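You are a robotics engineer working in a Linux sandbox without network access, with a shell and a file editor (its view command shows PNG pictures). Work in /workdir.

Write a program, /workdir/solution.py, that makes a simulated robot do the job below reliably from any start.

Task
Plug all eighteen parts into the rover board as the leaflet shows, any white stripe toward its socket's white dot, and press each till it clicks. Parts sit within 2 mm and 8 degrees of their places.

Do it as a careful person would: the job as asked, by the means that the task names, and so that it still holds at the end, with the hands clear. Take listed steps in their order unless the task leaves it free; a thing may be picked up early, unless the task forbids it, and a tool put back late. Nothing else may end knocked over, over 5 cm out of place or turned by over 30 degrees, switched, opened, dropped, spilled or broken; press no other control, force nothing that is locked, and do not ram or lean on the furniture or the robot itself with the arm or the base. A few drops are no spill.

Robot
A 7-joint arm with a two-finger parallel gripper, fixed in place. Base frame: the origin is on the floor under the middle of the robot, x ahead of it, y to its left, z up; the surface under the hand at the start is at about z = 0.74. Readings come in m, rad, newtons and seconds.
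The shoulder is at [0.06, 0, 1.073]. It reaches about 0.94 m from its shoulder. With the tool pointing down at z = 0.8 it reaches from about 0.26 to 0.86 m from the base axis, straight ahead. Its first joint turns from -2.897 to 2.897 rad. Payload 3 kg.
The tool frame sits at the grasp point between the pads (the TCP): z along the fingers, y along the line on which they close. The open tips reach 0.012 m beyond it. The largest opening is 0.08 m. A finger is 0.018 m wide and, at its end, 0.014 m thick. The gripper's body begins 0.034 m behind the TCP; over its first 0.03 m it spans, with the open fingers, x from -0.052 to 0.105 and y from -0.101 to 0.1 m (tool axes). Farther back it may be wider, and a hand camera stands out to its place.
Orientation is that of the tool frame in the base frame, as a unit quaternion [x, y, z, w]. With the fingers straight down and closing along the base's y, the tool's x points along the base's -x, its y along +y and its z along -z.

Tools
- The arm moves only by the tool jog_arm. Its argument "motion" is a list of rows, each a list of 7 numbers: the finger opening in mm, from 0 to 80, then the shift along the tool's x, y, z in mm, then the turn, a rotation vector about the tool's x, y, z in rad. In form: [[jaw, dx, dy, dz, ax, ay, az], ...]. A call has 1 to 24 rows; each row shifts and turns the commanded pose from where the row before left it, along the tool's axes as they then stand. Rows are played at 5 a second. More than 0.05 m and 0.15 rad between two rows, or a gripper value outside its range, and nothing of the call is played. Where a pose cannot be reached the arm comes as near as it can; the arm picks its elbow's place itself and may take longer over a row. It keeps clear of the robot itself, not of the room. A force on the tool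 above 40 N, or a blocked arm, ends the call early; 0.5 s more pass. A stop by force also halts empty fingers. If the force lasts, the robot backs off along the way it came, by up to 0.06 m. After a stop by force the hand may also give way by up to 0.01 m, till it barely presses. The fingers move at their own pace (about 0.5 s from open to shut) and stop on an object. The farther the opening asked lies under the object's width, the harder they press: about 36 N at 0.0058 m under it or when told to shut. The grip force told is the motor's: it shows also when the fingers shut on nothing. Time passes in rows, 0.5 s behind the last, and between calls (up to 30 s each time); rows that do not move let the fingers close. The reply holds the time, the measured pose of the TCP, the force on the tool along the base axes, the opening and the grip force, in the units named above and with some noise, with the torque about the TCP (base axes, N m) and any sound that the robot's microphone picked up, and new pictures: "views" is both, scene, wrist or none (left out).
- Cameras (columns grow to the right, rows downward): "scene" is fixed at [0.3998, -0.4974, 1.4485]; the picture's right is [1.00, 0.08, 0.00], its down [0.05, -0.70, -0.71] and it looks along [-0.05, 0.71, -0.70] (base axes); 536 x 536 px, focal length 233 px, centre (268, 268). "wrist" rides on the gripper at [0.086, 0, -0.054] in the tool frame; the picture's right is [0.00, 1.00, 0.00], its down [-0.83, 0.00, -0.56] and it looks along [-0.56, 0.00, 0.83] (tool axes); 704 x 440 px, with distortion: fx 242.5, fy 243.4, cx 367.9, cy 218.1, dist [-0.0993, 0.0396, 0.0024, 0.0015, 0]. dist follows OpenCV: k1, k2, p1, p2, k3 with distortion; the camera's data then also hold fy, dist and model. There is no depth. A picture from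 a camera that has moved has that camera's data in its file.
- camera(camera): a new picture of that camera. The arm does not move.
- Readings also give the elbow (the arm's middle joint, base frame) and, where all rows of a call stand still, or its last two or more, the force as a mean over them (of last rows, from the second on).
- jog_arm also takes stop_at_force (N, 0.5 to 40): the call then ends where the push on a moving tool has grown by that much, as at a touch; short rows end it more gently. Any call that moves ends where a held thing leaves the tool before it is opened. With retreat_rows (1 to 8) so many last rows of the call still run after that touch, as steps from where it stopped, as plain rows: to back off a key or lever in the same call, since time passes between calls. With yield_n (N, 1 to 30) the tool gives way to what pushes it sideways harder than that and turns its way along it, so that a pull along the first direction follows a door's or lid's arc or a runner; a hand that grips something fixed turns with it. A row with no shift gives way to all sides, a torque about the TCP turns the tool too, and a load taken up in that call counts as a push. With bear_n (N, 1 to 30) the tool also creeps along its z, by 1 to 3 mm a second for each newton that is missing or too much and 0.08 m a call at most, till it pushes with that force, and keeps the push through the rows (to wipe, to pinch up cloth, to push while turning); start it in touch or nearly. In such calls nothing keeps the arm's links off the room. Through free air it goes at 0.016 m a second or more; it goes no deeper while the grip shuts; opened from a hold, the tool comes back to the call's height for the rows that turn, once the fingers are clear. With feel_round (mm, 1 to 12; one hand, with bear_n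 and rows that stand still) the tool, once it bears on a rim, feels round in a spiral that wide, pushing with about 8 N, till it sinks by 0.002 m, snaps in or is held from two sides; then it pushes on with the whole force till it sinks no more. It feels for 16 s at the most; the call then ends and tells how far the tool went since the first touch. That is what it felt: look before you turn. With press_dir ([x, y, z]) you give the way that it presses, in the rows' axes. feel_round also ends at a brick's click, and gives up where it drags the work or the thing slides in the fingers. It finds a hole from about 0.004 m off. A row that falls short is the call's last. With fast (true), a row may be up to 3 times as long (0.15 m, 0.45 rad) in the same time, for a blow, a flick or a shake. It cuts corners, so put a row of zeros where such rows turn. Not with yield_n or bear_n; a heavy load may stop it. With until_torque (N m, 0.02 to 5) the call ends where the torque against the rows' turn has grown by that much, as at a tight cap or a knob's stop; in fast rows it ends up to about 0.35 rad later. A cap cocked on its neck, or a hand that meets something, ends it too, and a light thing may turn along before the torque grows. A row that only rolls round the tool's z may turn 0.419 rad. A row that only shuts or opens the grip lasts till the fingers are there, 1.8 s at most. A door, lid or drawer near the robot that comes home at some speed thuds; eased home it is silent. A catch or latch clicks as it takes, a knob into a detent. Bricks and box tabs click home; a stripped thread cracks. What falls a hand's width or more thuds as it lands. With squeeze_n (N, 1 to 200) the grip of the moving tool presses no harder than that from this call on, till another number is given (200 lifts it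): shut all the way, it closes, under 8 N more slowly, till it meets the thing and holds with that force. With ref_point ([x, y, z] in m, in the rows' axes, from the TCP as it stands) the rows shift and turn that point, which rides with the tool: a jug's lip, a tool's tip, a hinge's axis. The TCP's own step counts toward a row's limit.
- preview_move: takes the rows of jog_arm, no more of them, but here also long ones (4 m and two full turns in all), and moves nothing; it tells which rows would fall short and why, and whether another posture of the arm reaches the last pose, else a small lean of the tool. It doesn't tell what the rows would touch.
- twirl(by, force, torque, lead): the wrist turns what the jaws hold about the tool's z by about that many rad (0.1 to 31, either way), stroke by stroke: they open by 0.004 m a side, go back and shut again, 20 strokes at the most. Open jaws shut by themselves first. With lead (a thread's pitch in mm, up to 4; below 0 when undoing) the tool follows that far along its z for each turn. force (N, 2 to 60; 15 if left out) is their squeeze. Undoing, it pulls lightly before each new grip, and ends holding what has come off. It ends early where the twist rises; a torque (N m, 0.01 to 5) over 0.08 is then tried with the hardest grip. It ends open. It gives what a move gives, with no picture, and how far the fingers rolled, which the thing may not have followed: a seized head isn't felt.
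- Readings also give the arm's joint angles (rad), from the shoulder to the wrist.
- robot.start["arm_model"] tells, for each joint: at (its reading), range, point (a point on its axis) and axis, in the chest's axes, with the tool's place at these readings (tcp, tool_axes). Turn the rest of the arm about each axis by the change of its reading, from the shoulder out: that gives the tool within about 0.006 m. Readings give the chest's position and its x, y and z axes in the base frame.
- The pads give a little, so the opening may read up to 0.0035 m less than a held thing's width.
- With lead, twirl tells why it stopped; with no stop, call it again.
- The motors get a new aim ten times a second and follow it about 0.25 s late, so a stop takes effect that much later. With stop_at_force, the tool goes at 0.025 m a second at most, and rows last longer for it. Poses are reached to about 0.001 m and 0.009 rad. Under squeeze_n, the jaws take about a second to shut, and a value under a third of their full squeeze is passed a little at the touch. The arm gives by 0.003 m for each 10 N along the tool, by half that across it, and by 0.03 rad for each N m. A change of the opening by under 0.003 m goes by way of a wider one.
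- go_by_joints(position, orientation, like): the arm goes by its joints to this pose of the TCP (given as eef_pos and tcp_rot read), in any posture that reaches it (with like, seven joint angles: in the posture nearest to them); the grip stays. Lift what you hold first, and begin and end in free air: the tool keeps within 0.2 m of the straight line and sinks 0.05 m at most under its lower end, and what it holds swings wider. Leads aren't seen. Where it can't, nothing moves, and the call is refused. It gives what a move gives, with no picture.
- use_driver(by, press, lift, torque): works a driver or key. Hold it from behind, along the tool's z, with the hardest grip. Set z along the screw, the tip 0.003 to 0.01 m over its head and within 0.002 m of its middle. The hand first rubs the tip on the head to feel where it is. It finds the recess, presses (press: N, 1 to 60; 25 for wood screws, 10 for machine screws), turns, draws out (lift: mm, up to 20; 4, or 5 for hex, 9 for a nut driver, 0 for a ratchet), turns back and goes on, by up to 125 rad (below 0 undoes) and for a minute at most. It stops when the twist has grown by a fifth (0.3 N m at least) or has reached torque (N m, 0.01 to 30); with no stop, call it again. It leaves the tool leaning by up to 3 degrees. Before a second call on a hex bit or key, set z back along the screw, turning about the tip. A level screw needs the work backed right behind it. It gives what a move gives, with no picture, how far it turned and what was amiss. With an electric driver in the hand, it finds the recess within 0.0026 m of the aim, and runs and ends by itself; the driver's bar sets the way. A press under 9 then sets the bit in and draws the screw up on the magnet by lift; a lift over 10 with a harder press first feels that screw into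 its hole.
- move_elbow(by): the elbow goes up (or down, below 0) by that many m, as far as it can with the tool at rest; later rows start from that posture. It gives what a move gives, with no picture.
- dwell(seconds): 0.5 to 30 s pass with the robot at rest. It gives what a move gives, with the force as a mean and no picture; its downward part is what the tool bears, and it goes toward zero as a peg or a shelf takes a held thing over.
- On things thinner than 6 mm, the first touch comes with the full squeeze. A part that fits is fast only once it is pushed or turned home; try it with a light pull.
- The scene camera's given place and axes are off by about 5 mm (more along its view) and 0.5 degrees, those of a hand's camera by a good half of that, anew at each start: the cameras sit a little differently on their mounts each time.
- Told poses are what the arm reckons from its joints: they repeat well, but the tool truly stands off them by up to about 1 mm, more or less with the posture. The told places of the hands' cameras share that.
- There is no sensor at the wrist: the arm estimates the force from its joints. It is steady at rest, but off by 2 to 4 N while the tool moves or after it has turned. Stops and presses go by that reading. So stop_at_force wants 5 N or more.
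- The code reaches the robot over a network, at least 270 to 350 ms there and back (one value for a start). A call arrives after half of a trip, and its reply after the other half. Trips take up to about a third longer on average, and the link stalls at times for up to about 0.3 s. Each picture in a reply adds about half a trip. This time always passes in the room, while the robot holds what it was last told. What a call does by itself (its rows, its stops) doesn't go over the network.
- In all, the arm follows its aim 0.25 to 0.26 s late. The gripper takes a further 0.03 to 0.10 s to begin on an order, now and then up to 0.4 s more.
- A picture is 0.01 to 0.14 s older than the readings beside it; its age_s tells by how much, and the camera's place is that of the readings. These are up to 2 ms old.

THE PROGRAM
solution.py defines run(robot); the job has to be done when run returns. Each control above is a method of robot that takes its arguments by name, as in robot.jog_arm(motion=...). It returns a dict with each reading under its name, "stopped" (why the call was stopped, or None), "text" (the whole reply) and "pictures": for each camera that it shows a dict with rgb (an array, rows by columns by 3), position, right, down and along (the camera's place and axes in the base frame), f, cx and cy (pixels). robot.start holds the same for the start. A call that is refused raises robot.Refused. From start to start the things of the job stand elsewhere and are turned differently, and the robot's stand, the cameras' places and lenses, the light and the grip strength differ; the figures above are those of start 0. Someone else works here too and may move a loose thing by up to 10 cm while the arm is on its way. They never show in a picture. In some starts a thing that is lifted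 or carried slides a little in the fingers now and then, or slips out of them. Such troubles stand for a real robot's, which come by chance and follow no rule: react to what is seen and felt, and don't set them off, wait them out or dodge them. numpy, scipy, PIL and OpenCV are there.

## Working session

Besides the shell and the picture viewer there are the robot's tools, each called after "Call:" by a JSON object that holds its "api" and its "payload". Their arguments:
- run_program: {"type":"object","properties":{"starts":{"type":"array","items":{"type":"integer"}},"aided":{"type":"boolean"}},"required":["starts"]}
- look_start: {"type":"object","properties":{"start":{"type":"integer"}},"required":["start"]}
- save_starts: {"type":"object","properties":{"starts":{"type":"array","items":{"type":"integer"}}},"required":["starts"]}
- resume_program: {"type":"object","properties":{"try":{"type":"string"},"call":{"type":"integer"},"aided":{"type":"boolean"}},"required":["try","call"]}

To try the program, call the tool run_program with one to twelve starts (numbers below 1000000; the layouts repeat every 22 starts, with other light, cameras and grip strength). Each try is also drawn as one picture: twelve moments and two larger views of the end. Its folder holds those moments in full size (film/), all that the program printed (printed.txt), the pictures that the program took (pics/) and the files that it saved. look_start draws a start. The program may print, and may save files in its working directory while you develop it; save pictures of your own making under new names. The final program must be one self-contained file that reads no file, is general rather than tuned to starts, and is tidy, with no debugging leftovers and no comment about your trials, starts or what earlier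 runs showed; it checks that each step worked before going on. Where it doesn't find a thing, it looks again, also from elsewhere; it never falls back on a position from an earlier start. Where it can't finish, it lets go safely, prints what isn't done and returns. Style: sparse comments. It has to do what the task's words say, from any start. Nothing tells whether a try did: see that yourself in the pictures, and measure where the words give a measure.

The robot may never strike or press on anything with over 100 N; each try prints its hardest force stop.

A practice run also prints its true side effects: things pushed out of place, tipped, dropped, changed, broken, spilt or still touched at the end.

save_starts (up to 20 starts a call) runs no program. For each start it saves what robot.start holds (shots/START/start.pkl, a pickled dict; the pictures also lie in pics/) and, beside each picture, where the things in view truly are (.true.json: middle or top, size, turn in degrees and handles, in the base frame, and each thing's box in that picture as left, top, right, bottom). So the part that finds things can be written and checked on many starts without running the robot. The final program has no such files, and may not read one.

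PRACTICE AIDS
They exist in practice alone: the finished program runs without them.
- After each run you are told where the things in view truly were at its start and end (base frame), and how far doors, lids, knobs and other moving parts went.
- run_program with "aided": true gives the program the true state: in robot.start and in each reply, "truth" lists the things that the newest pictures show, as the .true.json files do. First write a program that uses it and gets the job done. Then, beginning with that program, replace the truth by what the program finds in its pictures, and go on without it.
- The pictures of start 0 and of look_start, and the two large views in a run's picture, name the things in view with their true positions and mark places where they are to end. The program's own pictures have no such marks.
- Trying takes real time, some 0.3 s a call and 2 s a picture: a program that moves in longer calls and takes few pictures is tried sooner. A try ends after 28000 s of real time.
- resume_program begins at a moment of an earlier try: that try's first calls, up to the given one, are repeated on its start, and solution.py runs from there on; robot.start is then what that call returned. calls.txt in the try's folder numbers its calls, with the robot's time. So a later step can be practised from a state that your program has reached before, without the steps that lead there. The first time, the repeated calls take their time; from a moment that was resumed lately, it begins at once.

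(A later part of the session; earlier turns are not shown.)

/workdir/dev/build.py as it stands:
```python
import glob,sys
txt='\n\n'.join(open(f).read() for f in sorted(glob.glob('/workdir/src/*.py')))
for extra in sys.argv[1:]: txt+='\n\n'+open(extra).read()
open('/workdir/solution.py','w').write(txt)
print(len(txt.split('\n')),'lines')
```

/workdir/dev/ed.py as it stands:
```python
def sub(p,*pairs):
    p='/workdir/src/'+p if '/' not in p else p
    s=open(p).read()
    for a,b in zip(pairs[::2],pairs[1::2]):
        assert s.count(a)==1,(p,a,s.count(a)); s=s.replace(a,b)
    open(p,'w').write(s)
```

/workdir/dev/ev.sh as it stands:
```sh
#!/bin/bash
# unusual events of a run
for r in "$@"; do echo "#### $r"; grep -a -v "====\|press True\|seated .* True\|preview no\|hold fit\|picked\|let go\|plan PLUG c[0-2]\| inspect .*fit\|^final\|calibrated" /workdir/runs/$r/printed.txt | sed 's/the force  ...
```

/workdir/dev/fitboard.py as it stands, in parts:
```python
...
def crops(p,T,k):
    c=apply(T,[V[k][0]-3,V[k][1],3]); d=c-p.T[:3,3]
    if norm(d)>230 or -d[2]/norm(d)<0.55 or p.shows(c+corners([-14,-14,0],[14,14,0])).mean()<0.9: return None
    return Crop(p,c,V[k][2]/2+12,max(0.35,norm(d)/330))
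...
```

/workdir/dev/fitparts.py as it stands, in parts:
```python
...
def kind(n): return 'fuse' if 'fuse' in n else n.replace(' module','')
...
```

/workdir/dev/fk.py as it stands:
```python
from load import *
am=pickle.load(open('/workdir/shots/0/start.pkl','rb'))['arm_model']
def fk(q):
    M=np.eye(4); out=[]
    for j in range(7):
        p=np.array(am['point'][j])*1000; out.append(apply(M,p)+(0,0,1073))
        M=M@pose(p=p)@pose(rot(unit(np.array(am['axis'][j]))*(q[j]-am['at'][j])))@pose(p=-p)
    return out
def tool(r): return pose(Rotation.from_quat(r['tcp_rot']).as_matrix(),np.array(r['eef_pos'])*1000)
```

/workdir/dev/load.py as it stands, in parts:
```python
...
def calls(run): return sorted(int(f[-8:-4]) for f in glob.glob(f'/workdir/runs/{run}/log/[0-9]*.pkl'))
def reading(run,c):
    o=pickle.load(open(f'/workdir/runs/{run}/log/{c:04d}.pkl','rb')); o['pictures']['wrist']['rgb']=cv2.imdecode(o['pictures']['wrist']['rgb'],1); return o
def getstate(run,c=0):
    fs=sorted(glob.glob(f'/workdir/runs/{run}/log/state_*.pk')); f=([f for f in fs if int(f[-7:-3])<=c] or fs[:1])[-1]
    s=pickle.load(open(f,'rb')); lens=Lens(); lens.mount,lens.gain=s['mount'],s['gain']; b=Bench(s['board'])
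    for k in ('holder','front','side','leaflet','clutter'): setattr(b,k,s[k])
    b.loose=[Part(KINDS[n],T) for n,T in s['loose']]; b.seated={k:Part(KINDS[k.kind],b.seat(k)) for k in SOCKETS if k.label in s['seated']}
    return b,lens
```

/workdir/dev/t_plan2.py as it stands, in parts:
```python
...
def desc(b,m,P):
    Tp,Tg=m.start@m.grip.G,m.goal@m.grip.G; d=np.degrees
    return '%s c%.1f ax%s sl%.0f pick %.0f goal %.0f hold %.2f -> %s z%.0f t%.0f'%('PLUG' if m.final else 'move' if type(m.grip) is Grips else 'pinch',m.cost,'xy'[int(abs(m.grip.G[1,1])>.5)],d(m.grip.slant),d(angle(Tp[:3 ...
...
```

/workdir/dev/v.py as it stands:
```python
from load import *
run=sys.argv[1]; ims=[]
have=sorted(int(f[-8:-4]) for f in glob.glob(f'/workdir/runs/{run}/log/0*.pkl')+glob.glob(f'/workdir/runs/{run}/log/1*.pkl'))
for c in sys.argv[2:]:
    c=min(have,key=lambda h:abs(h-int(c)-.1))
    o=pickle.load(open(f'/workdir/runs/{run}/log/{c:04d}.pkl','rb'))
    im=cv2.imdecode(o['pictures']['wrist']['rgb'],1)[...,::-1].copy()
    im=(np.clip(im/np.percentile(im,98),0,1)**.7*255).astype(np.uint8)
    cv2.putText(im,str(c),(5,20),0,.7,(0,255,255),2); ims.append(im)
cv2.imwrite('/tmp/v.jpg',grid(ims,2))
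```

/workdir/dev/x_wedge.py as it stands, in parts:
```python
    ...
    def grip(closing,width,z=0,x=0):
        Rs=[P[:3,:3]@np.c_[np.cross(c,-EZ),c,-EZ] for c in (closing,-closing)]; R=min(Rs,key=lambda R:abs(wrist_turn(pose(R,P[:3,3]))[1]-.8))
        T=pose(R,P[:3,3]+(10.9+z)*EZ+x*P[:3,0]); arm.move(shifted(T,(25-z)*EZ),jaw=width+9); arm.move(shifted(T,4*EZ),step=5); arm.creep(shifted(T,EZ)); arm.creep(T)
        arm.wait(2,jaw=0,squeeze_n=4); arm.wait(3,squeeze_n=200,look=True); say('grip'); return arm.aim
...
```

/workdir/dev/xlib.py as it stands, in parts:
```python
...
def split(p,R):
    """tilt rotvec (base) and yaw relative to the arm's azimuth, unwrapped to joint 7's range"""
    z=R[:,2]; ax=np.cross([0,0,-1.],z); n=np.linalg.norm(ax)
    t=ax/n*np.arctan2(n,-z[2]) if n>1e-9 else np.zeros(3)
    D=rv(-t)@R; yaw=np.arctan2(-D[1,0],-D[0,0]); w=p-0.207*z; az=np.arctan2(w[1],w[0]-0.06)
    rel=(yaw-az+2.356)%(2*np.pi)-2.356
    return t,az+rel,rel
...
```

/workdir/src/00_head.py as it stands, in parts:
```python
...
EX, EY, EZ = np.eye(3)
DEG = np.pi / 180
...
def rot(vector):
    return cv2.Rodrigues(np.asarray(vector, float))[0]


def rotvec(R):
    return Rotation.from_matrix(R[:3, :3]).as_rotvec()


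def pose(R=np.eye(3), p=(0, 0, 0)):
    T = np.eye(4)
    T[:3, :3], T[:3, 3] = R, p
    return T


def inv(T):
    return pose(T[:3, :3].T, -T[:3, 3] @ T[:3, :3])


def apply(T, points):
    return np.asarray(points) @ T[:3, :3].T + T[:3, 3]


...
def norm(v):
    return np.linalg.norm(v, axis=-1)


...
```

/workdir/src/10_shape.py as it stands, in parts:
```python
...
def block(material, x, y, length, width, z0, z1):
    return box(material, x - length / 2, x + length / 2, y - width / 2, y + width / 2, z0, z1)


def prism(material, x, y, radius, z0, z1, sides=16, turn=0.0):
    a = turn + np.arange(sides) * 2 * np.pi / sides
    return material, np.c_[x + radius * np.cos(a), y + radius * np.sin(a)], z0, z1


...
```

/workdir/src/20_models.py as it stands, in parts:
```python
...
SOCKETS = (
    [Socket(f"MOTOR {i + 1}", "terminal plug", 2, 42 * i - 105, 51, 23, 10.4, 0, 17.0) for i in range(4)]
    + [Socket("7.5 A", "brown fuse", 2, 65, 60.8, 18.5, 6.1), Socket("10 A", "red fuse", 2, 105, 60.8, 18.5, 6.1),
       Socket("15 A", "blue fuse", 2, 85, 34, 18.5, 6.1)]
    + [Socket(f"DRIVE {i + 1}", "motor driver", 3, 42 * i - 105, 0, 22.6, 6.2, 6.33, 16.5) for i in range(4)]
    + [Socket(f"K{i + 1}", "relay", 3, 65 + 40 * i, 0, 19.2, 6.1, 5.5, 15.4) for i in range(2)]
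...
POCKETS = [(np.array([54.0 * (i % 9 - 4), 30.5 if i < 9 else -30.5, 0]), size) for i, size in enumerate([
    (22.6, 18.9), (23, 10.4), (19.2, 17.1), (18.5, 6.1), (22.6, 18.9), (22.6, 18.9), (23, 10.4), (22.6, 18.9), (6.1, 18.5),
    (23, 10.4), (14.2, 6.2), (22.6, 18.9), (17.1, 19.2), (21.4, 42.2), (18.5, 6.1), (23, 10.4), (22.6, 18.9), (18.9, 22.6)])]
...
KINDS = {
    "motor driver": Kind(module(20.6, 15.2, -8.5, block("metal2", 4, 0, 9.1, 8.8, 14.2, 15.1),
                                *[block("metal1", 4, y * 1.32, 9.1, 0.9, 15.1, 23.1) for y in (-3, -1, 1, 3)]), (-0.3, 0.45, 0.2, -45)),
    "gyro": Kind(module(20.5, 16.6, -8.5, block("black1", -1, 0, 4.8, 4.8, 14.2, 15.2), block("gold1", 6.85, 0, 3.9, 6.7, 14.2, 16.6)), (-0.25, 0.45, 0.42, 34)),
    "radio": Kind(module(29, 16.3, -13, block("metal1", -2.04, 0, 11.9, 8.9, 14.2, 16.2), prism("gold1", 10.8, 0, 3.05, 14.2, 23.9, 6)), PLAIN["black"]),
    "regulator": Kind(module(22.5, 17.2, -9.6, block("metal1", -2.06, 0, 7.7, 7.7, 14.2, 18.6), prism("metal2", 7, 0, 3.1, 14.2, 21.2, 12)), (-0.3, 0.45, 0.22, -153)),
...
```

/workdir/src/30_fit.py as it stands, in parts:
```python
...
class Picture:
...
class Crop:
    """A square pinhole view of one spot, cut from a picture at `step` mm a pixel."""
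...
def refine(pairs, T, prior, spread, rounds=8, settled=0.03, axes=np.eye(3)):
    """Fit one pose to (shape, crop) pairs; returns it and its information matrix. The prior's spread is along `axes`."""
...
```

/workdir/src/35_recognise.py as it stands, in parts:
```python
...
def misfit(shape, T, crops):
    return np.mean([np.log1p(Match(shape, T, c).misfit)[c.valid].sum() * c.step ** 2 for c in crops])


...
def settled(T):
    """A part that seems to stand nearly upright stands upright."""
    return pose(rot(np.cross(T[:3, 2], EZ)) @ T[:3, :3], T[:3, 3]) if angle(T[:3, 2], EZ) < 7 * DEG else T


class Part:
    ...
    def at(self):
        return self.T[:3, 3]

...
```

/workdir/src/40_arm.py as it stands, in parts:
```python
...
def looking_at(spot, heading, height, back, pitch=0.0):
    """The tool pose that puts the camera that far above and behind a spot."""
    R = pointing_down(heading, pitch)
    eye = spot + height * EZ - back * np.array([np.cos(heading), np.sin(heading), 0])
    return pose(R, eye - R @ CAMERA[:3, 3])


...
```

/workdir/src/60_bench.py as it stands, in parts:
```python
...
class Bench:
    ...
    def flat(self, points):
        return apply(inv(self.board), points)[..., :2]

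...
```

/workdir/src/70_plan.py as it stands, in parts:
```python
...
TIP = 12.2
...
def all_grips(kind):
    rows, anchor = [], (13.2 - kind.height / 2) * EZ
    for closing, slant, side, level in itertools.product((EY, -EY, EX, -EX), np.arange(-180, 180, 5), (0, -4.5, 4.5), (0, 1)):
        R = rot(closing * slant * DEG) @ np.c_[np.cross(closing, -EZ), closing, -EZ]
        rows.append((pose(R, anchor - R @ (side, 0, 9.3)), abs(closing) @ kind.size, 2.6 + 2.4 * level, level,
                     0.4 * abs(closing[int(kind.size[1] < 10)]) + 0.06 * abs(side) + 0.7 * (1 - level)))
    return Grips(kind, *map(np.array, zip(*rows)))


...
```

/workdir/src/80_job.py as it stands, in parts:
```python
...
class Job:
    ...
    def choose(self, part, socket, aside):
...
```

```bash
cd /workdir/dev; cat > t_buz.py <<'E'
from fk import *
import re
for run in sorted(glob.glob('/workdir/runs/02[456]_start*')):
    run=run.split('/')[-1]; txt=open(f'/workdir/runs/{run}/printed.txt').read()
    m=re.findall(r'\[(\d+) [^\]]*\] ==== BUZZER.*?\[(\d+) [^\]]*\]  seated BUZZER True',txt,re.S)
    if not m: continue
    a,z=map(int,m[-1]); b,_=getstate(run,a); by=np.degrees(np.arctan2(b.board[1,0],b.board[0,0])); out=[]
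    for c in calls(run):
        if max(a,z-55)<c<=z:
            r=reading(run,c); t=[t for t in r.get('truth',[]) if 'buzzer' in t['name']]
            if t:
                T=tool(r); d=norm(np.array(t[0]['centre'])*1000-T[:3,3]); ty=np.degrees(np.arctan2(T[1,1],T[0,1]))
                if d<45 and abs(T[2,2])>.8: out.append('%d:%s%.0f/t%d'%(c,'H' if r['width']<0.017 else 'o',(t[0]['yaw']-ty+45)%90-45,t[0]['tilt']))
    print(run,' '.join(out),'END %.0f'%((t[0]['yaw']-by+45)%90-45) if t else '')
E
python3 t_buz.py; sed -n 55,89p ../src/20_models.py; cat ../src/35_recognise.py | sed -n 95,198p
```

```text
025_start10 827:o-0/t1 END -0
025_start11 600:o-30/t0 602:o-15/t0 603:o-26/t0 605:o-25/t0 606:o20/t0 609:o-0/t0 616:H-0/t3 619:H-0/t3 639:o-0/t1 END 0
025_start12 912:o-0/t93 922:H24/t90 931:o2/t93 END -1
025_start17 650:H-0/t91 659:o0/t93 END -1
025_start2 511:o12/t0 513:o-18/t0 515:o12/t0 517:o1/t0 526:H1/t0 544:o1/t0 END -0
025_start4 741:o23/t0 743:o-22/t0 745:o9/t0 748:o-1/t0 756:H-1/t0 775:o-1/t0 END -0
025_start6 722:o-17/t0 726:o29/t0 729:o-1/t0 738:H-1/t0 756:o-1/t6 END -0
025_start7  END 1
025_start8 515:o-12/t0 516:o-5/t0 517:o40/t0 518:o-5/t0 520:o-0/t0 529:H-0/t0 548:o0/t0 END -1
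025_start9 760:o27/t0 770:o1/t0 779:H-0/t0 797:o-0/t1 END -0
026_start15 582:o-9/t0 584:o-40/t0 586:o-39/t0 589:o-1/t0 597:H-1/t0 617:H-1/t0 636:o-2/t2 END -2
026_start16 526:o-8/t0 528:o-23/t0 529:o22/t0 532:o-0/t0 540:H0/t1 542:H1/t1 560:o1/t0 END 1
026_start18 743:H-26/t93 746:H20/t90 756:o0/t93 END 1
026_start19 635:o-21/t0 637:o9/t0 642:o1/t0 650:H1/t0 669:o1/t0 END 1
026_start28 587:o-29/t0 590:o31/t0 593:o-2/t0 601:H-6/t4 620:H-8/t0 638:o-6/t1 END -6
026_start3 660:o-18/t0 661:o27/t0 665:o1/t0 673:H1/t1 691:o1/t1 END 1
026_start31 549:o26/t0 555:o-2/t0 565:H-1/t1 583:o-1/t0 END -1
026_start34 590:o26/t0 592:o26/t0 594:o26/t0 597:o1/t0 605:H1/t0 624:o1/t0 END 1
026_start50 681:o-20/t0 684:o40/t0 687:o-2/t0 695:H11/t3 715:o7/t2 END 7
026_start6 673:o-4/t0 677:o42/t0 680:o-1/t0 688:H-1/t0 705:o-1/t1 END -1

# colours: lightness against the surroundings, its spread, saturation, hue in degrees
PLAIN = {"black": (-0.9, 0.35, 0, 0), "metal": (-0.1, 0.6, 0, 0), "white": (0.65, 0.3, 0, 0), "gold": (-0.25, 0.55, 0.3, 68)}


def pins(count, row, height):
    return [block("gold", (i - (count - 1) / 2) * 2.54, y, 0.7, 0.7, 0, height) for y in sorted({-row, row}) for i in range(count)]


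def module(length, width, stripe, *on_top, count=7, row=6.35):
    pads = [block("metal", (i - (count - 1) / 2) * 2.54, y, 1.3, 1.3, 14.2, 14.4) for y in (-row, row) for i in range(count)]
    headers = [block("black", 0, y, count * 2.54 + 1.1, 3.3, 6.05, 12.2) for y in (-row, row)]
    return (pins(count, row, 6.05) + headers + [block("key", 0, 0, length, width, 12.2, 14.2)] + pads
            + [block("white", stripe, 0, 3.2, 9.2, 14.2, 14.3), *on_top])


def fuse(colour):
    return Kind([block("metal", x, 0, 5.3, 0.7, 0, 6.7) for x in (-4.6, 4.6)] + [block("key", 0, 0, 18.4, 5.0, 6.7, 19.0)], colour, False)


KINDS = {
    "motor driver": Kind(module(20.6, 15.2, -8.5, block("metal2", 4, 0, 9.1, 8.8, 14.2, 15.1),
                                *[block("metal1", 4, y * 1.32, 9.1, 0.9, 15.1, 23.1) for y in (-3, -1, 1, 3)]), (-0.3, 0.45, 0.2, -45)),
    "gyro": Kind(module(20.5, 16.6, -8.5, block("black1", -1, 0, 4.8, 4.8, 14.2, 15.2), block("gold1", 6.85, 0, 3.9, 6.7, 14.2, 16.6)), (-0.25, 0.45, 0.42, 34)),
    "radio": Kind(module(29, 16.3, -13, block("metal1", -2.04, 0, 11.9, 8.9, 14.2, 16.2), prism("gold1", 10.8, 0, 3.05, 14.2, 23.9, 6)), PLAIN["black"]),
    "regulator": Kind(module(22.5, 17.2, -9.6, block("metal1", -2.06, 0, 7.7, 7.7, 14.2, 18.6), prism("metal2", 7, 0, 3.1, 14.2, 21.2, 12)), (-0.3, 0.45, 0.22, -153)),
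    "controller": Kind(module(44.6, 18.6, -20.5, prism("black1", 1.7, 0, 5.6, 14.2, 15.2, 4), block("metal1", -10.8, 0, 3.8, 5.65, 14.2, 15.7),
                              block("metal2", 18.8, 0, 8.2, 7.5, 14.2, 17.7), count=15, row=7.62), (-0.3, 0.45, 0.28, -107)),
    "relay": Kind(pins(5, 5.5, 6.3) + [block("key", 0, 0, 19.4, 15.5, 6.3, 22), block("white", -7.45, 0, 3.1, 13.3, 22, 22.1)], (-0.05, 0.45, 0.48, 53)),
    "terminal plug": Kind([block("key1", 0, 0, 18.8, 5.7, 0, 6.4), block("key", 0, 0, 22.5, 12.5, 6.4, 20.1), block("white", -9.1, 0, 3.1, 11.1, 20.1, 20.2)]
                          + [s for x in -4.43 + 4.39 * np.arange(4) for s in (prism("metal", x, -3, 1.65, 20.1, 20.2, 10),
                                                                             block("black", x, 3, 3, 3, 20.1, 20.2))], (-0.05, 0.4, 0.27, 149)),
    "brown fuse": fuse((-0.29, 0.45, 0.36, 53)), "red fuse": fuse((-0.19, 0.45, 0.53, 32)), "blue fuse": fuse((-0.09, 0.45, 0.37, -115)),
    "buzzer": Kind(pins(3, 0, 6.4) + [block("key1", 0, 0, 15.5, 15.5, 6.4, 9.2), prism("key", 0, 0, 7.3, 9.2, 18), prism("black", 0, 0, 1.6, 18, 18.1, 10)],
                   (0.1, 0.45, 0.45, 76), False)}
        """For many poses: how well the colours agree, and the edges, and the most that the edges could."""
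        points, materials, area, lines, right = aspects(kind.shape)
        R, p = (self.crop.inverse[:3, :3] @ R).astype(np.float32), apply(self.crop.inverse, p).astype(np.float32)
        k = np.argmin((p[:, None] @ R)[:, 0] @ DIRECTIONS.T, 1)
        v, u = self.pixels(R @ points[k] + p[..., None])
        on_faces, on_edges = np.split(v * self.crop.size + u, 2, 1)
        colours = self.maps(kind, smooth).take(on_faces * len(MATERIALS) + materials[k]).sum(1) * area[k]
        roll = (R[:, 0] - 1j * R[:, 1])[:, None] @ right[k][..., None]
        return np.array([colours, np.real(np.sum(self.cache[smooth].take(on_edges) * lines[k], 1) * roll.ravel() ** 2), abs(lines[k]).sum(1)])

    def score(self, kind, T):
        crop = self.crop
        materials = face_materials(kind.shape)[kind.shape.render(crop.inverse @ T, crop.focal * FINE, crop.size * FINE)]
        at = materials > 0
        return self.maps(kind, 0.1).take(crop.cell[at] * len(MATERIALS) + materials[at]).sum() * (crop.step / FINE) ** 2


def search_poses(kind, views, spot, reach, keep=5):
    """The best distinct poses of a kind near a spot, by a random search that narrows."""
    rng = np.random.default_rng(0)
    places = spot + rng.uniform(-1, 1, (1500, 3)) * (reach, reach, min(reach, 12))
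    mass = sum(blur(np.maximum(v.maps(kind, 0.5)[..., 1], 0), 5 / v.crop.step)[tuple(v.pixels(apply(v.crop.inverse, places)))] ** 0.5 for v in views)
    centre = places[np.argsort(-mass)[:15]].mean(0)
    R = np.concatenate([Rotation.from_quat(rng.normal(size=(1600, 4))).as_matrix(),
                        Rotation.from_rotvec(np.outer(np.arange(400) * 0.9 * DEG, EZ)).as_matrix()])
    p = centre + (spot - centre) * rng.random((len(R), 1)) ** 3 + rng.normal(size=(len(R), 3)) * 2

    def scores(R, p, smooth):
        sunk = TABLE + np.abs(R[:, 2]) @ kind.size * 0.3 - p[:, 2]
        astray = np.maximum(sunk, 0) + np.maximum(norm(p - spot) - reach - 5, 0)
        return (1, 12, 0) @ sum(v.rough_scores(kind, R, p, smooth) for v in views) / len(views) - 100 * astray

    for rounds, smooth, shift, turn, survivors in ((8, 1.7, 2.2, 0.1, 400), (18, 1.2, 1.4, 0.1, 100), (30, 0.8, 0.8, 0.07, 25), (40, 0.5, 0.4, 0.04, keep)):
        best = scores(R, p, smooth)
        for _ in range(rounds):
            size = rng.uniform(0.2, 1.5, (2, len(R), 1)) * rng.normal(size=(2, len(R), 3))
            R2, p2 = Rotation.from_rotvec(size[0] * turn).as_matrix() @ R, p + size[1] * shift
            new = scores(R2, p2, smooth)
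            better = new > best
            R[better], p[better], best[better] = R2[better], p2[better], new[better]
        chosen, left = [], np.argsort(-best)
        while len(left) and len(chosen) < survivors:
            chosen.append(left[0])
            left = left[np.sum(R[left] * R[left[0]], (1, 2)) < 1 + 2 * np.cos(0.45 if survivors == keep else 0.2)]
        R, p, best = R[chosen], p[chosen], best[chosen]
    return [(score, pose(*Rp)) for score, *Rp in zip(best, R, p)]


def misfit(shape, T, crops):
    return np.mean([np.log1p(Match(shape, T, c).misfit)[c.valid].sum() * c.step ** 2 for c in crops])


def polish(kind, pictures, T, steps=(0.7, 0.4), spread=(3, 3, 3, 0.3, 0.3, 0.3)):
    prior = T
    for step in steps:
        T, _ = refine([(kind.shape, Crop(q, T[:3, 3], kind.shape.radius + 5, step)) for q in pictures], T, prior, spread, 8, step / 8)
    return T


def settled(T):
    """A part that seems to stand nearly upright stands upright."""
    return pose(rot(np.cross(T[:3, 2], EZ)) @ T[:3, :3], T[:3, 3]) if angle(T[:3, 2], EZ) < 7 * DEG else T


class Part:
    """A part as last seen; `fit` tells how well its edges and colours agreed with the pictures."""

    def __init__(self, kind, T, views=()):
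        self.kind, self.T, self.fit, self.failed_grips, self.pictures = kind, T, 1.0, [], []
        if views:
            colours, lines, most = sum(v.rough_scores(kind, T[None, :3, :3], T[None, :3, 3], 0.3) for v in views)[:, 0]
            self.fit = lines / most + 0.1 * colours / len(views) / np.prod(kind.size) ** (2 / 3)

    @property
    def at(self):
        return self.T[:3, 3]

    @property
    def tilt(self):
        return angle(self.T[:3, 2], EZ)

    def covers(self, spot, margin):
        return (abs(apply(inv(self.T), np.r_[spot[:2], self.at[2]])) < self.kind.size / 2 + margin).all()


def recognise(pictures, spot, kinds, reach=12.0):
    """The part that explains the pictures round a spot best, or None."""
    views = [Evidence(q, spot) for q in pictures]
    amounts = [np.mean([v.amount(kind) for v in views]) for kind in kinds]
    found = [(score, kind, T) for kind, amount in zip(kinds, amounts) if amount > max(8, 0.12 * max(amounts))
             for score, T in search_poses(kind, views, spot, reach)]
    found.sort(key=lambda f: -f[0])
    if not found or found[0][0] <= 0:
        return None
    found = [f for f in found if f[0] > 0.8 * found[0][0]][:6]
    crops = [Crop(q, found[0][2][:3, 3], max(f[1].shape.radius for f in found) + 7, 0.6) for q in pictures]

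    def judged(kind, T):
        T, _ = refine([(kind.shape, c) for c in crops], T, T, (3, 3, 3, 0.3, 0.3, 0.3), 7, 0.1)
        return np.mean([v.score(kind, T) for v in views]) - 4 * misfit(kind.shape, T, crops), kind, T

    best = max((judged(kind, T) for _, kind, T in found), key=lambda f: f[0])
    _, kind, T = max(best, judged(best[1], best[2] @ (HALF_TURN if best[1].striped else QUARTER_TURN)), key=lambda f: f[0])
    return Part(kind, polish(kind, pictures, T, (0.38,)), views)
```

```bash
cd /workdir; sed -n 1,54p src/20_models.py
```

```text
TABLE = 740.0
BOARD_TOP = 761.6
SOCKET_TOP = 7.3
SEAT = 2.0


class Socket:
    """A place on the board: x runs along the rows, away from the white dots, and y toward the leaflet."""

    def __init__(self, label, kind, step, x, y, length, width, row=0.0, dot=None):
        self.label, self.kind, self.step, self.at = label, kind, step, np.array([x, y, 0.0])
        self.dot = None if dot is None else self.at - dot * EX
        solids = [s for k in {-row, row} for s in frame("black", x, y + k, length, width, 1.03, 0, SOCKET_TOP)]
        self.boxes = [(np.array([x - length / 2, y + k - width / 2, 0]), np.array([x + length / 2, y + k + width / 2, SOCKET_TOP]))
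                      for k in {-row, row}]
        self.shape = Shape(solids + ([] if dot is None else [prism("white", x - dot, y, 2.9, 0, 0.1)]))
        self.half = length / 2 + 12


SOCKETS = (
    [Socket(f"MOTOR {i + 1}", "terminal plug", 2, 42 * i - 105, 51, 23, 10.4, 0, 17.0) for i in range(4)]
    + [Socket("7.5 A", "brown fuse", 2, 65, 60.8, 18.5, 6.1), Socket("10 A", "red fuse", 2, 105, 60.8, 18.5, 6.1),
       Socket("15 A", "blue fuse", 2, 85, 34, 18.5, 6.1)]
    + [Socket(f"DRIVE {i + 1}", "motor driver", 3, 42 * i - 105, 0, 22.6, 6.2, 6.33, 16.5) for i in range(4)]
    + [Socket(f"K{i + 1}", "relay", 3, 65 + 40 * i, 0, 19.2, 6.1, 5.5, 15.4) for i in range(2)]
    + [Socket("MCU", "controller", 4, -91, -50, 42.2, 6.2, 7.6, 27.0), Socket("GYRO", "gyro", 4, -32, -50, 22.6, 6.2, 6.33, 16.5),
       Socket("RADIO", "radio", 4, 17, -50, 22.6, 6.2, 6.33, 20.0), Socket("5 V", "regulator", 4, 65, -50, 22.6, 6.2, 6.33, 17.0),
       Socket("BUZZER", "buzzer", 4, 105, -50, 14.2, 6.2)])
PCB = np.array([-133.0, -81.5, -1.6]), np.array([127.0, 75.5, 0.0])
MOUNTING = [((-141, -89.5, -21), (135, 83.5, -13.4)), ((-166, -15, -21), (160, 9, -11))]
HOLDER = (-245, -62, -7), (245, 62, 0)
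HOLDER_TOP, RIM = 747.0, 8.0
POCKETS = [(np.array([54.0 * (i % 9 - 4), 30.5 if i < 9 else -30.5, 0]), size) for i, size in enumerate([
    (22.6, 18.9), (23, 10.4), (19.2, 17.1), (18.5, 6.1), (22.6, 18.9), (22.6, 18.9), (23, 10.4), (22.6, 18.9), (6.1, 18.5),
    (23, 10.4), (14.2, 6.2), (22.6, 18.9), (17.1, 19.2), (21.4, 42.2), (18.5, 6.1), (23, 10.4), (22.6, 18.9), (18.9, 22.6)])]
POCKET_SHAPES = [Shape(frame("black", *at[:2], *size, 1.03, 0, SOCKET_TOP)) for at, size in POCKETS]


class Kind:
    """A type of part: pins toward -z, white stripe toward -x, origin at half its height.

    The solid tagged "key" is the one to grip. The parts without a stripe also don't stand on their pins.
    """

    def __init__(self, solids, colour, striped=True):
        self.height = max(s[3] for s in solids)
        self.shape, self.colour, self.striped = Shape(solids, (0, 0, self.height / 2)), colour, striped
        lo, hi = self.shape.lo, self.shape.hi
        self.size = hi.max(0) - lo.min(0)
        held = self.shape.tags.index("key")
        self.body = lo[held], hi[held]
        self.faces_from = [max(lo[(hi[:, k] > hi[held, k] - 1) & (lo[:, 2] <= lo[held, 2]), 2].min(), 8 - self.height / 2) for k in (0, 1)]
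        self.boxes = [(lo[lo[:, 2] == z].min(0), hi[lo[:, 2] == z].max(0)) for z in np.unique(lo[:, 2])]
```

```bash
cd /workdir/dev; grep -h -A12 "==== BUZZER" ../runs/02[56]_start*/printed.txt | grep "plan\|picked" | cut -c1-130 | paste - - | cut -c1-200 | head -30; python3 v.py 026_start50 687 695 715
```

```text
[661 1518s r1676]  plan move c37.5 axy slant 150 pick 30 goal 30 lv1 hold 0.24 -> [  41. -233.   16.] tilt 179 	[670 1551s r1688]  picked w 15.1/15.5
[684 1589s r1723]  plan move c6.6 axy slant 145 pick 34c goal 55 lv1 hold 0.34 -> [ 233. -173.   15.] tilt 90 	[694 1613s r1735]  picked w 15.1/15.5
[710 1656s r1779]  plan PLUG c3.3 axy slant 45 pick 47 goal 45c lv1 hold 0.43 -> [105. -50.  33.] tilt 0 	[607 1397s r1517]  plan PLUG c0.0 axy slant 0 pick 1 goal 0 lv1 hold 0.75 -> [105. -50.  33.] 
[617 1420s r1529]  picked w 14.1/15.5	[643 1470s r1572]  plan PLUG c0.5 axx slant 10 pick 9 goal 10 lv1 hold 0.99 -> [-91. -50.  32.] tilt 0 
[653 1496s r1584]  picked w 45.2/45.2	[635 1455s r1573]  plan PLUG c0.0 axy slant 0 pick 3 goal 0 lv1 hold 0.75 -> [105. -50.  33.] tilt 0 
[644 1473s r1585]  picked w 13.8/15.5	[612 1439s r1536]  plan move c35.0 axy slant 180 pick 0 goal 0 lv1 hold 0.20 -> [-145. -239.   16.] tilt 180 
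[621 1466s r1545]  picked w 14.8/15.5	[638 1505s r1593]  plan move c8.5 axx slant 125 pick 54 goal 35c lv1 hold 0.36 -> [284.  10.   8.] tilt 90 
[648 1535s r1606]  picked w 15.1/15.5	[664 1578s r1639]  plan PLUG c4.3 axx slant 40 pick 53 goal 40c lv1 hold 0.55 -> [105. -50.  33.] tilt 0 
[516 1146s r1347]  plan PLUG c0.0 axy slant 0 pick 2 goal 0 lv1 hold 0.75 -> [105. -50.  33.] tilt 0 	[525 1163s r1357]  picked w 13.8/15.5
[549 1210s r1393]  plan PLUG c0.0 axy slant 0 pick 0 goal 0 lv1 hold 0.55 -> [-91. -50.  32.] tilt 0 	[557 1229s r1403]  picked w 17.9/18.6
[746 1809s r1885]  plan PLUG c0.0 axy slant 0 pick 1 goal 0 lv1 hold 0.75 -> [105. -50.  33.] tilt 0 	[755 1830s r1895]  picked w 13.6/15.5
[780 1879s r1934]  plan PLUG c0.0 axy slant 0 pick 3 goal 0 lv1 hold 0.55 -> [-91. -50.  32.] tilt 0 	[790 1904s r1947]  picked w 17.9/18.6
[727 2077s r2297]  plan PLUG c0.1 axy slant 5 pick 7 goal 5 lv1 hold 0.75 -> [105. -50.  33.] tilt 0 	[737 2101s r2311]  picked w 13.8/15.5
[761 2151s r2353]  plan PLUG c0.4 axx slant 0 pick 6 goal 0 lv1 hold 0.97 -> [-91. -50.  32.] tilt 0 	[772 2177s r2369]  picked w 45.0/45.2
[721 1787s r1872]  plan PLUG c5.2 axx slant 40 pick 52 goal 40c lv1 hold 0.61 -> [105. -50.  33.] tilt 0 	[731 1813s r1884]  picked w 14.9/15.5
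[756 1867s r1928]  plan PLUG c0.4 axx slant 0 pick 1 goal 0 lv1 hold 0.97 -> [-91. -50.  32.] tilt 0 	[765 1890s r1939]  picked w 45.0/45.2
[519 1189s r1351]  plan PLUG c0.0 axy slant 0 pick 2 goal 0 lv1 hold 0.75 -> [105. -50.  33.] tilt 0 	[528 1208s r1361]  picked w 13.6/15.5
[553 1258s r1403]  plan PLUG c0.0 axy slant 0 pick 4 goal 0 lv1 hold 0.55 -> [-91. -50.  32.] tilt 0 	[563 1283s r1416]  picked w 17.8/18.6
[768 1667s r1802]  plan PLUG c0.3 axy slant 15 pick 14c goal 15c lv1 hold 0.76 -> [105. -50.  33.] tilt 0 	[778 1688s r1813]  picked w 14.6/15.5
[802 1735s r1856]  plan PLUG c0.0 axy slant 0 pick 1 goal 0 lv1 hold 0.55 -> [-91. -50.  32.] tilt 0 	[587 1389s r1451]  plan PLUG c0.0 axy slant 0 pick 3 goal 0 lv1 hold 0.75 -> [105. -50.  33.] tilt
[596 1412s r1459]  picked w 14.1/15.5	[640 1494s r1521]  plan PLUG c0.0 axy slant 0 pick 2 goal 0 lv1 hold 0.55 -> [-91. -50.  32.] tilt 0 
[650 1520s r1532]  picked w 18.2/18.6	[530 1223s r1353]  plan PLUG c0.0 axy slant 0 pick 1 goal 0 lv1 hold 0.75 -> [105. -50.  32.] tilt 0 
[541 1247s r1364]  picked w 13.7/15.5	[565 1296s r1394]  plan PLUG c0.4 axx slant 0 pick 0 goal 0 lv1 hold 0.97 -> [-91. -50.  32.] tilt 0 
[575 1320s r1405]  picked w 44.9/45.2	[711 1667s r1754]  plan move c9.5 axy slant 130 pick 52 goal 40c lv1 hold 0.18 -> [-118. -176.   15.] tilt 90 
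[720 1696s r1760]  picked w 14.9/15.5	[735 1733s r1783]  plan move c4.5 axy slant 85 pick 9 goal 5 lv1 hold 0.60 -> [-202.  -41.    8.] tilt 90 
[744 1757s r1791]  picked w 15.1/15.5	[760 1792s r1810]  plan PLUG c3.0 axy slant 45 pick 49 goal 45c lv1 hold 0.59 -> [105. -50.  33.] tilt 0 
[640 1478s r1553]  plan PLUG c0.0 axy slant 0 pick 1 goal 0 lv1 hold 0.75 -> [105. -50.  33.] tilt 0 	[649 1499s r1560]  picked w 13.9/15.5
[674 1551s r1593]  plan PLUG c0.4 axx slant 0 pick 1 goal 0 lv1 hold 0.97 -> [-91. -50.  32.] tilt 0 	[684 1578s r1602]  picked w 45.2/45.2
[591 1382s r1496]  plan PLUG c0.3 axy slant 10 pick 9c goal 10c lv1 hold 0.75 -> [105. -50.  33.] tilt 0 	[600 1403s r1503]  picked w 13.8/15.5
[643 1483s r1568]  plan PLUG c0.4 axx slant 0 pick 5 goal 0 lv1 hold 0.97 -> [-91. -50.  32.] tilt 0 	[664 1583s r1650]  plan PLUG c0.0 axy slant 0 pick 1 goal 0 lv1 hold 0.75 -> [105. -50.  33.] tilt
```

```bash
cd /workdir; grep -n '\.body\b\|"key\|faces_from\|tags' src/*.py | grep -v "^src/20_models.py:[678]" | cut -c1-220
```

```text
src/10_shape.py:44:        self.tags = [s[0] for s in solids]
src/20_models.py:42:    The solid tagged "key" is the one to grip. The parts without a stripe also don't stand on their pins.
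src/20_models.py:50:        held = self.shape.tags.index("key")
src/20_models.py:51:        self.body = lo[held], hi[held]
src/20_models.py:52:        self.faces_from = [max(lo[(hi[:, k] > hi[held, k] - 1) & (lo[:, 2] <= lo[held, 2]), 2].min(), 8 - self.height / 2) for k in (0, 1)]
src/35_recognise.py:3:MATERIALS = ["none", "key", *PLAIN]
src/70_plan.py:80:        lo, hi = self.kind.body
src/70_plan.py:83:        length, bottom = side @ (hi - lo), abs(self.G[:, :2, 1]) @ self.kind.faces_from
```

```bash
cd /workdir; sed -n 36,62p src/10_shape.py; sed -n 1,25p src/35_recognise.py; cd dev; python3 - <<'E'
from ed import sub
sub('20_models.py','''[block("key1", 0, 0, 15.5, 15.5, 6.4, 9.2), prism("key", 0, 0, 7.3, 9.2, 18)''','''[block("key", 0, 0, 15.5, 15.5, 6.4, 9.2), prism("key1", 0, 0, 7.3, 9.2, 18)''')
sub('70_plan.py',"rows, anchor = [], (13.2 - kind.height / 2) * EZ","rows, anchor = [], min(13.2 - kind.height / 2, kind.body[1][2]) * EZ")
E
cat > t_buz2.py <<'E'
from t_plan2 import *
def work(run):
    st=[f for f in sorted(glob.glob(f'/workdir/runs/{run}/log/state_*'))]
    for f in st[::-1]:
        b,_=getstate(run,int(f[-7:-3]))
        if not any(s.label=='BUZZER' for s in b.seated): break
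    rng=np.random.default_rng(0); job=Job.__new__(Job); job.bench=b; s=SOCKETS[-1]
    home=looking_at(b.board[:3,3],np.arctan2(b.board[1,1],b.board[0,1]),190,110)
    ps=[p for p in b.loose if p.kind is KINDS[s.kind]]
    if not ps: return
    p=ps[0]; txt=f'{run[4:]} {b.flat(p.at).round()} t{np.degrees(p.tilt):.0f}: '; p.T=settled(p.T)
    for n in range(5):
        p.failed_grips=[]; job.rng=rng; job.arm=type('A',(),dict(aim=home,can_follow=lambda s,x:True))()
        try: m=job.choose(p,s,False)
        except Trouble: txt+=' NOPLAN'; break
        txt+=('\n      ' if n else '')+desc(b,m,p.T)+' lv%d tip z %.1f'%(m.grip.level,apply(m.grip.G,(0,0,TIP))[2]+9.05); p.T=m.goal
        if m.final: break
    print(txt,flush=True)
import multiprocessing as mp
mp.Pool(2).map(work,[r.split('/')[-1] for r in sorted(glob.glob('/workdir/runs/02[56]_start*'))],1)
E
python3 t_buz2.py
```

```text
                self.faces.append(first + corners)
                normals.append(normal)
                owner.append(k)
                shade.append(shades.setdefault((material, *np.round(normal * 1.4)), len(shades) + 1))
        self.points = np.array(points) - origin
        self.normals, self.owner, self.shade = np.array(normals), np.array(owner), np.array(shade)
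        self.offsets = np.sum(self.normals * self.points[[f[0] for f in self.faces]], 1)
        self.material = ["none"] + [key[0].rstrip("0123456789") for key in shades]
        self.tags = [s[0] for s in solids]
        self.lo = np.array([[*s[1].min(0), s[2]] for s in solids]) - origin
        self.hi = np.array([[*s[1].max(0), s[3]] for s in solids]) - origin
        self.below = self.hi[:, None] <= self.lo[None] + 0.02
        self.radius = norm(self.points).max()
        self.orders = {}

    def order(self, eye):
        """Faces from back to front."""
        over, under = eye > self.lo, eye < self.hi
        key = over.tobytes() + under.tobytes()
        if key not in self.orders:
            above = self.below.transpose(1, 0, 2)
            hides = ~((above & ~over[:, None]) | (self.below & ~under[:, None])).any(2)
            hides &= (above | self.below).any(2) | np.tri(len(hides), k=-1, dtype=bool)
            level = np.zeros(len(hides))
            for _ in hides:
                level, before = (hides * (level + 1)).max(1), level
                if (level == before).all():
# ---------------------------------------------------------------- telling what lies where

MATERIALS = ["none", "key", *PLAIN]
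HALF_TURN, QUARTER_TURN = pose(rot(np.pi * EZ)), pose(rot(np.pi / 2 * EZ))


def sphere(count):
    z = (2 * np.arange(count) + 1) / count - 1
    a = np.arange(count) * np.pi * (3 - np.sqrt(5))
    return np.c_[np.sqrt(1 - z * z) * np.cos(a), np.sqrt(1 - z * z) * np.sin(a), z]


DIRECTIONS = sphere(400).astype(np.float32)


def tones(image):
    return np.concatenate([np.log(image[..., :1] + 0.05), image[..., 1:] / (image[..., :1] + 0.1)], -1)


def likeness(tone, colour, purity=1.0):
    light, spread, saturation, hue = colour
    c, s = np.cos(hue * DEG), np.sin(hue * DEG)
    along, across = c * tone[..., 1] + s * tone[..., 2] - purity * saturation, c * tone[..., 2] - s * tone[..., 1]
    d = ((tone[..., 0] - light) / spread) ** 2 + (along / (0.06 + 0.22 * saturation)) ** 2 + (across / (0.05 + 0.05 * saturation)) ** 2
    return np.exp(-d / 2).astype(np.float32)
start11 [-166. -132.] t1: PLUG c1.2 axx sl15 pick 15 goal 15 hold 0.42 -> [105. -50.] z33 t0 lv1 tip z 9.0
start12 [-194.  -86.] t4: PLUG c0.0 axy sl0 pick 0 goal 0 hold 1.00 -> [105. -50.] z33 t0 lv1 tip z 6.3
start10 [-116.  -97.] t179: move c35.0 axy sl180 pick 1 goal 1 hold 0.55 -> [ 200. -134.] z16 t179 lv1 tip z 9.1
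      move c7.0 axy sl125 pick 55 goal 35 hold 0.31 -> [ -88. -176.] z15 t90 lv1 tip z 3.8
      PLUG c2.6 axy sl40 pick 50 goal 40 hold 0.69 -> [105. -50.] z33 t0 lv1 tip z 4.5
start2 [ -31. -282.] t2: PLUG c0.0 axy sl0 pick 0 goal 0 hold 1.00 -> [105. -50.] z33 t0 lv1 tip z 6.3
start4 [-306. -283.] t2: PLUG c1.4 axy sl20 pick 20 goal 20 hold 0.90 -> [105. -50.] z33 t0 lv1 tip z 6.5
start17 [ -60. -115.] t178: move c11.6 axy sl155 pick 24 goal 65 hold 0.13 -> [119. -71.] z29 t90 lv0 tip z 6.7
      PLUG c3.4 axy sl45 pick 45 goal 45 hold 0.42 -> [105. -50.] z33 t0 lv1 tip z 5.1
start6 [-232.  -61.] t2: PLUG c0.1 axy sl10 pick 10 goal 10 hold 1.00 -> [105. -50.] z33 t0 lv1 tip z 6.3
start7 [-104. -177.] t93: PLUG c5.8 axx sl40 pick 53 goal 40 hold 0.40 -> [105. -50.] z33 t0 lv1 tip z 6.7
start8 [-275. -210.] t2: PLUG c0.4 axx sl0 pick 0 goal 0 hold 1.00 -> [105. -50.] z33 t0 lv1 tip z 6.7
start9 [-335. -219.] t2: PLUG c2.0 axx sl25 pick 25 goal 25 hold 0.55 -> [105. -50.] z33 t0 lv1 tip z 6.7
start15 [  80. -260.] t1: PLUG c1.2 axy sl15 pick 15 goal 15 hold 0.45 -> [105. -50.] z33 t0 lv1 tip z 8.8
start16 [-253. -220.] t3: PLUG c0.4 axx sl0 pick 0 goal 0 hold 1.00 -> [105. -50.] z32 t0 lv1 tip z 6.7
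start19 [-110. -262.] t0: PLUG c0.8 axy sl0 pick 0 goal 0 hold 0.32 -> [105. -50.] z33 t0 lv1 tip z 8.6
start28 [-232.  -61.] t1: PLUG c0.1 axy sl10 pick 10 goal 10 hold 1.00 -> [105. -50.] z33 t0 lv1 tip z 6.3
start3 [-127. -261.] t1: PLUG c1.2 axy sl5 pick 5 goal 5 hold 0.51 -> [105. -50.] z33 t0 lv0 tip z 8.4
start31 [-335. -219.] t1: PLUG c2.0 axx sl25 pick 25 goal 25 hold 0.55 -> [105. -50.] z33 t0 lv1 tip z 6.7
start34 [-194.  -86.] t3: PLUG c0.0 axy sl0 pick 0 goal 0 hold 1.00 -> [105. -50.] z33 t0 lv1 tip z 6.3
start50 [-232.  -61.] t2: PLUG c0.1 axy sl10 pick 10 goal 10 hold 1.00 -> [105. -50.] z33 t0 lv1 tip z 6.3
start6 [-232.  -61.] t1: PLUG c0.0 axy sl5 pick 5 goal 5 hold 1.00 -> [105. -50.] z33 t0 lv1 tip z 6.3
start18 [ 122. -283.] t176: move c6.8 axy sl125 pick 51 goal 35 hold 0.63 -> [191. -50.] z8 t90 lv1 tip z 10.9
      PLUG c3.9 axy sl60 pick 30 goal 60 hold 0.58 -> [105. -50.] z33 t0 lv1 tip z 6.5
```

```bash
cd /workdir/dev; sed -n '/^def refine/,/^def /p' ../src/30_fit.py; cat > t_buz3.py <<'E'
from fk import *
kind=KINDS['buzzer']
for run,c in (('026_start50',695),('026_start28',601),('026_start28',620),('026_start6',688),('026_start3',673),('026_start19',650),('026_start34',605),('026_start31',565),('026_start15',597),('026_start16',540),('025_start2',526),('025_start4',756),('025_start8',529),('025_start9',779),('025_start11',619),('025_start6',738)):
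    b,lens=getstate(run,c); r=reading(run,c); q=Picture(r,lens); t=[t for t in r['truth'] if 'buzzer' in t['name']][0]; T=tool(r)
    ty=np.arctan2(T[1,1],T[0,1]); e=(t['yaw']-np.degrees(ty)+45)%90-45
    R=b.board[:3,:3]; R=rot(EZ*((ty-np.arctan2(R[1,0],R[0,0])+np.pi/4)%(np.pi/2)-np.pi/4))@R
    P=pose(R,np.array(t['centre'])*1000); crops=[Crop(q,P[:3,3],kind.shape.radius+6,s) for s in (0.6,0.35)]
    for cr in crops: P,_=refine([(kind.shape,cr)],P,P,(1,1,1,.003,.003,.003))
    out=[]
    for a in (0,-8,8):
        X=P@pose(rot(EZ*a*DEG))
        for cr in crops: X,_=refine([(kind.shape,cr)],X,X,(.3,.3,.3,.003,.003,.2))
        out.append((misfit(kind.shape,X,crops[1:])/misfit(kind.shape,P,crops[1:]),np.degrees(rotvec(inv(P)@X)[2])))
    print(run,c,'true %.0f'%e,' '.join('%.3f/%.1f'%o for o in out))
E
python3 t_buz3.py
```

```text
def refine(pairs, T, prior, spread, rounds=8, settled=0.03, axes=np.eye(3)):
    """Fit one pose to (shape, crop) pairs; returns it and its information matrix. The prior's spread is along `axes`."""
    hold = np.kron(np.eye(2), axes) / spread
    hold = hold @ hold.T
    reach = max(shape.radius for shape, _ in pairs)
    lever = np.r_[1, 1, 1, reach, reach, reach]
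    for _ in range(rounds):
        H, g = (0.1 * sum(terms) for terms in zip(*(Match(s, T, c).normal_equations() for s, c in pairs)))
        g = g + hold @ untwist(inv(T) @ prior)
        step = 1.3 * np.linalg.solve(H + hold + np.diag(0.3 * lever ** 2), g)
        step /= np.maximum(1, 1 + 0.3 * np.diag(hold) / np.diag(H + hold))
        size = np.abs(step * lever).max()
        T = T @ twist(step * min(1, 2.5 * pairs[0][1].step / max(size, 1e-9)))
        if size < settled:
            break
    return T, H
026_start50 695 true 11 0.977/4.9 0.978/4.5 0.972/6.1
026_start28 601 true -6 0.978/-4.0 0.981/-3.9 0.979/-3.6
026_start28 620 true -8 0.998/-0.9 0.996/-2.7 1.001/1.0
026_start6 688 true -1 0.996/-0.7 0.995/-2.3 0.991/-0.5
026_start3 673 true 1 1.000/-0.6 1.006/-1.0 1.002/-0.6
026_start19 650 true 1 0.976/3.1 0.976/3.0 0.979/4.0
026_start34 605 true 1 0.988/-0.8 0.989/-1.2 0.991/-0.3
026_start31 565 true -1 0.994/-0.2 0.999/-1.5 0.997/0.8
026_start15 597 true -1 0.999/0.9 0.999/0.7 1.005/1.5
026_start16 540 true 0 0.969/1.7 0.971/1.5 0.972/1.8
025_start2 526 true 1 0.994/-0.3 0.996/-0.4 0.996/-0.2
025_start4 756 true -1 0.989/-0.7 0.987/-0.9 0.991/-0.9
025_start8 529 true -0 0.997/-3.3 0.998/-3.4 0.998/-3.0
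025_start9 779 true -0 1.001/1.4 1.002/0.8 1.003/1.7
025_start11 619 true -0 0.989/-1.9 0.988/-2.5 0.988/-2.1
025_start6 738 true -1 0.995/0.0 0.996/-0.7 0.995/0.3
```

```bash
cd /workdir/dev; cat > t_x.py <<'E'
from load import *
for run in ('025_start11','026_start15','026_start19','026_start3','025_start8','026_start16'):
    st=sorted(glob.glob(f'/workdir/runs/{run}/log/state_*'))
    for f in st[::-1]:
        b,_=getstate(run,int(f[-7:-3]))
        if not any(s.label=='BUZZER' for s in b.seated): break
    p=[p for p in b.loose if p.kind is KINDS['buzzer']][0]
    h=apply(inv(b.holder),p.at); k=min(POCKETS,key=lambda a:norm(a[0]-h))
    print(run,'z',p.at[2]-740,'in holder',h,'pocket',k[0],k[1],'yaw',np.degrees(rotvec(inv(b.holder)@p.T)))
E
python3 t_x.py
```

```text
025_start11 z 15.248278333026633 in holder [-164.3    53.82    8.14] pocket [-162.    30.5    0. ] (23, 10.4) yaw [  -0.73    1.22 -134.5 ]
026_start15 z 8.150217971376946 in holder [ 82.76 -74.85   0.97] pocket [108.  -30.5   0. ] (23, 10.4) yaw [-0.87  0.13 65.49]
026_start19 z 8.241748786071526 in holder [-106.85  -76.17    1.18] pocket [-108.   -30.5    0. ] (22.6, 18.9) yaw [ -0.5   -0.09 -53.35]
026_start3 z 8.061407377023443 in holder [-127.43  -81.15    0.95] pocket [-108.   -30.5    0. ] (22.6, 18.9) yaw [ -0.09   1.13 -46.94]
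025_start8 z 8.049335113554548 in holder [-272.2   -24.37    0.96] pocket [-216.   -30.5    0. ] (23, 10.4) yaw [ -0.58  -1.52 -66.17]
026_start16 z 14.477290716092398 in holder [-234.49  -48.12    7.32] pocket [-216.   -30.5    0. ] (23, 10.4) yaw [ -0.13   3.96 167.16]
```

```bash
cd /workdir/dev; W=130 ./ev.sh 026_start6 026_start15 026_start16 026_start19 026_start3 026_start31 026_start34 | grep -v "plan move\|plan PLUG\|survey 18" | head -60
```

```text
#### 026_start6
[276 673s r1091]  holder rise 2.0
[278 678s r1092]    ! row 12: the held thing left the tool; the command ['stopped in row 12: the held thing left the tool; the com
MOTOR 4: the arm was stopped on its way
[286 696s r1113]  inspect [ 151. -101.   10.] NOTHING 12
[412 1008s r1295]  DOUBT
[584 1415s r1562]    ! row 20: the held thing left the tool; the command ['stopped in row 20: the held thing left the tool; the co
K1: the arm was stopped on its way
[593 1437s r1589]  inspect [ 63. -47.  32.] NOTHING 7
[625 1521s r1627]  seated K1 False 1 [ 1.6  0.6  2.6  0.3  3.6 -0.6] truth d[0.  0.3 0.5] tilt 0
[665 1618s r1673]  seated K2 False 1 [ 0.   0.7  2.5 -0.8  0.8  0.4] truth d[0.5 0.9 0.5] tilt 0
[873 2093s r1900]  press False 7.8/0 7.4/2 7.2/4 7.1/7 7.1/7 6.8/11 6.8/10 6.6/13 6.2/15 6.2/15 6.0/18 6.4/8 6.4/4 6.2/4 6.3/1 xy 
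[898 2146s r1926]  seated 7.5 A False 3 [-0.5 -0.4 -0.8 -9.9  3.   1.7] truth d[-0.3  1.1  1. ] tilt 2
[903 2169s r1939] end rss 280 cpu 327
all eighteen parts are plugged in
#### 026_start15
[30 92s r742] survey 17 holder [  -3. -185.    7.] [   5. -292.] [-384. -120.] [ 31.9 112.5] terminal plug [ -99. -258.    7.] til
[259 627s r1015]  DOUBT
[429 1011s r1227]  plan pinch c19.5 axx slant 92 pick 0 goal 2 lv1 hold 0.59 -> [101. -71.  30.] tilt 90 
[615 1445s r1480]  press False 7.6/0 6.4/1 5.8/2 5.6/6 5.5/10 5.5/10 5.4/10 5.4/12 5.4/12 5.4/14 5.3/17 5.5/8 5.8/3 5.8/4 5.9/1 xy
[702 1623s r1591]  seated GYRO False 1 [ 1.7  0.5  1.9  0.6 -0.8 -0.1] truth d[0.  1.2 0.2] tilt 0
[780 1806s r1701] end rss 274 cpu 280
all eighteen parts are plugged in
#### 026_start16
[231 564s r976]  DOUBT
[235 579s r990]  inspect [  -7. -270.   10.] NOTHING 13
[311 760s r1093]  DOUBT
[628 1424s r1462]  seated GYRO False 1 [ 0.9 -0.7  2.5 -0.3 -0.8 -0.3] truth d[-0.3 -1.5  1.3] tilt 0
[711 1627s r1587] end rss 281 cpu 249
all eighteen parts are plugged in
#### 026_start19
[811 1849s r1743] end rss 273 cpu 282
all eighteen parts are plugged in
#### 026_start3
[36 145s r769]  DOUBT
[360 830s r1134]  holder rise 6.0
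[400 917s r1242] survey 9 holder [   1. -180.    7.] [   5. -294.] [-384. -120.] [ 40.3 114.9] relay [ -66. -253.    8.] tilt 90 f
[744 1768s r1748]    ! row 3: touch [] [ 203.4 -160.4   31.6] [-0.7 -0.7 12. ] [-0.8  1.   1.   2.4 -0.   0.6  1.1]
[762 1821s r1773]  holder rise 2.0
[882 2082s r1897] end rss 283 cpu 330
all eighteen parts are plugged in
#### 026_start31
[422 981s r1244]  holder rise 2.0
[444 1022s r1265]  seated DRIVE 4 False 1 [ 0.3  0.2  0.1  0.6 -0.9  0.1] truth d[ 0.   1.2 -0.1] tilt 0
[724 1674s r1674] end rss 265 cpu 260
all eighteen parts are plugged in
#### 026_start34
[101 277s r877]  inspect [ 185. -100.    2.] NOTHING 16
[161 434s r956]  seated 15 A False 1 [ 0.4 -0.9  0.5  7.6 -1.7 -2.5] truth d[ 1.   0.4 -0. ] tilt 3
[763 1830s r1720] end rss 279 cpu 295
all eighteen parts are plugged in
```

```bash
cd /workdir/dev; python3 build.py trace.py; cat ev.sh
```

```text
1935 lines
#!/bin/bash
# unusual events of a run
for r in "$@"; do echo "#### $r"; grep -a -v "====\|press True\|seated .* True\|preview no\|hold fit\|picked\|let go\|plan PLUG c[0-2]\| inspect .*fit\|^final\|calibrated" /workdir/runs/$r/printed.txt | sed 's/the force on the tool changed by as much a/touch/; s/stopped in row/row/' | cut -c1-${W:-170}; done
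```

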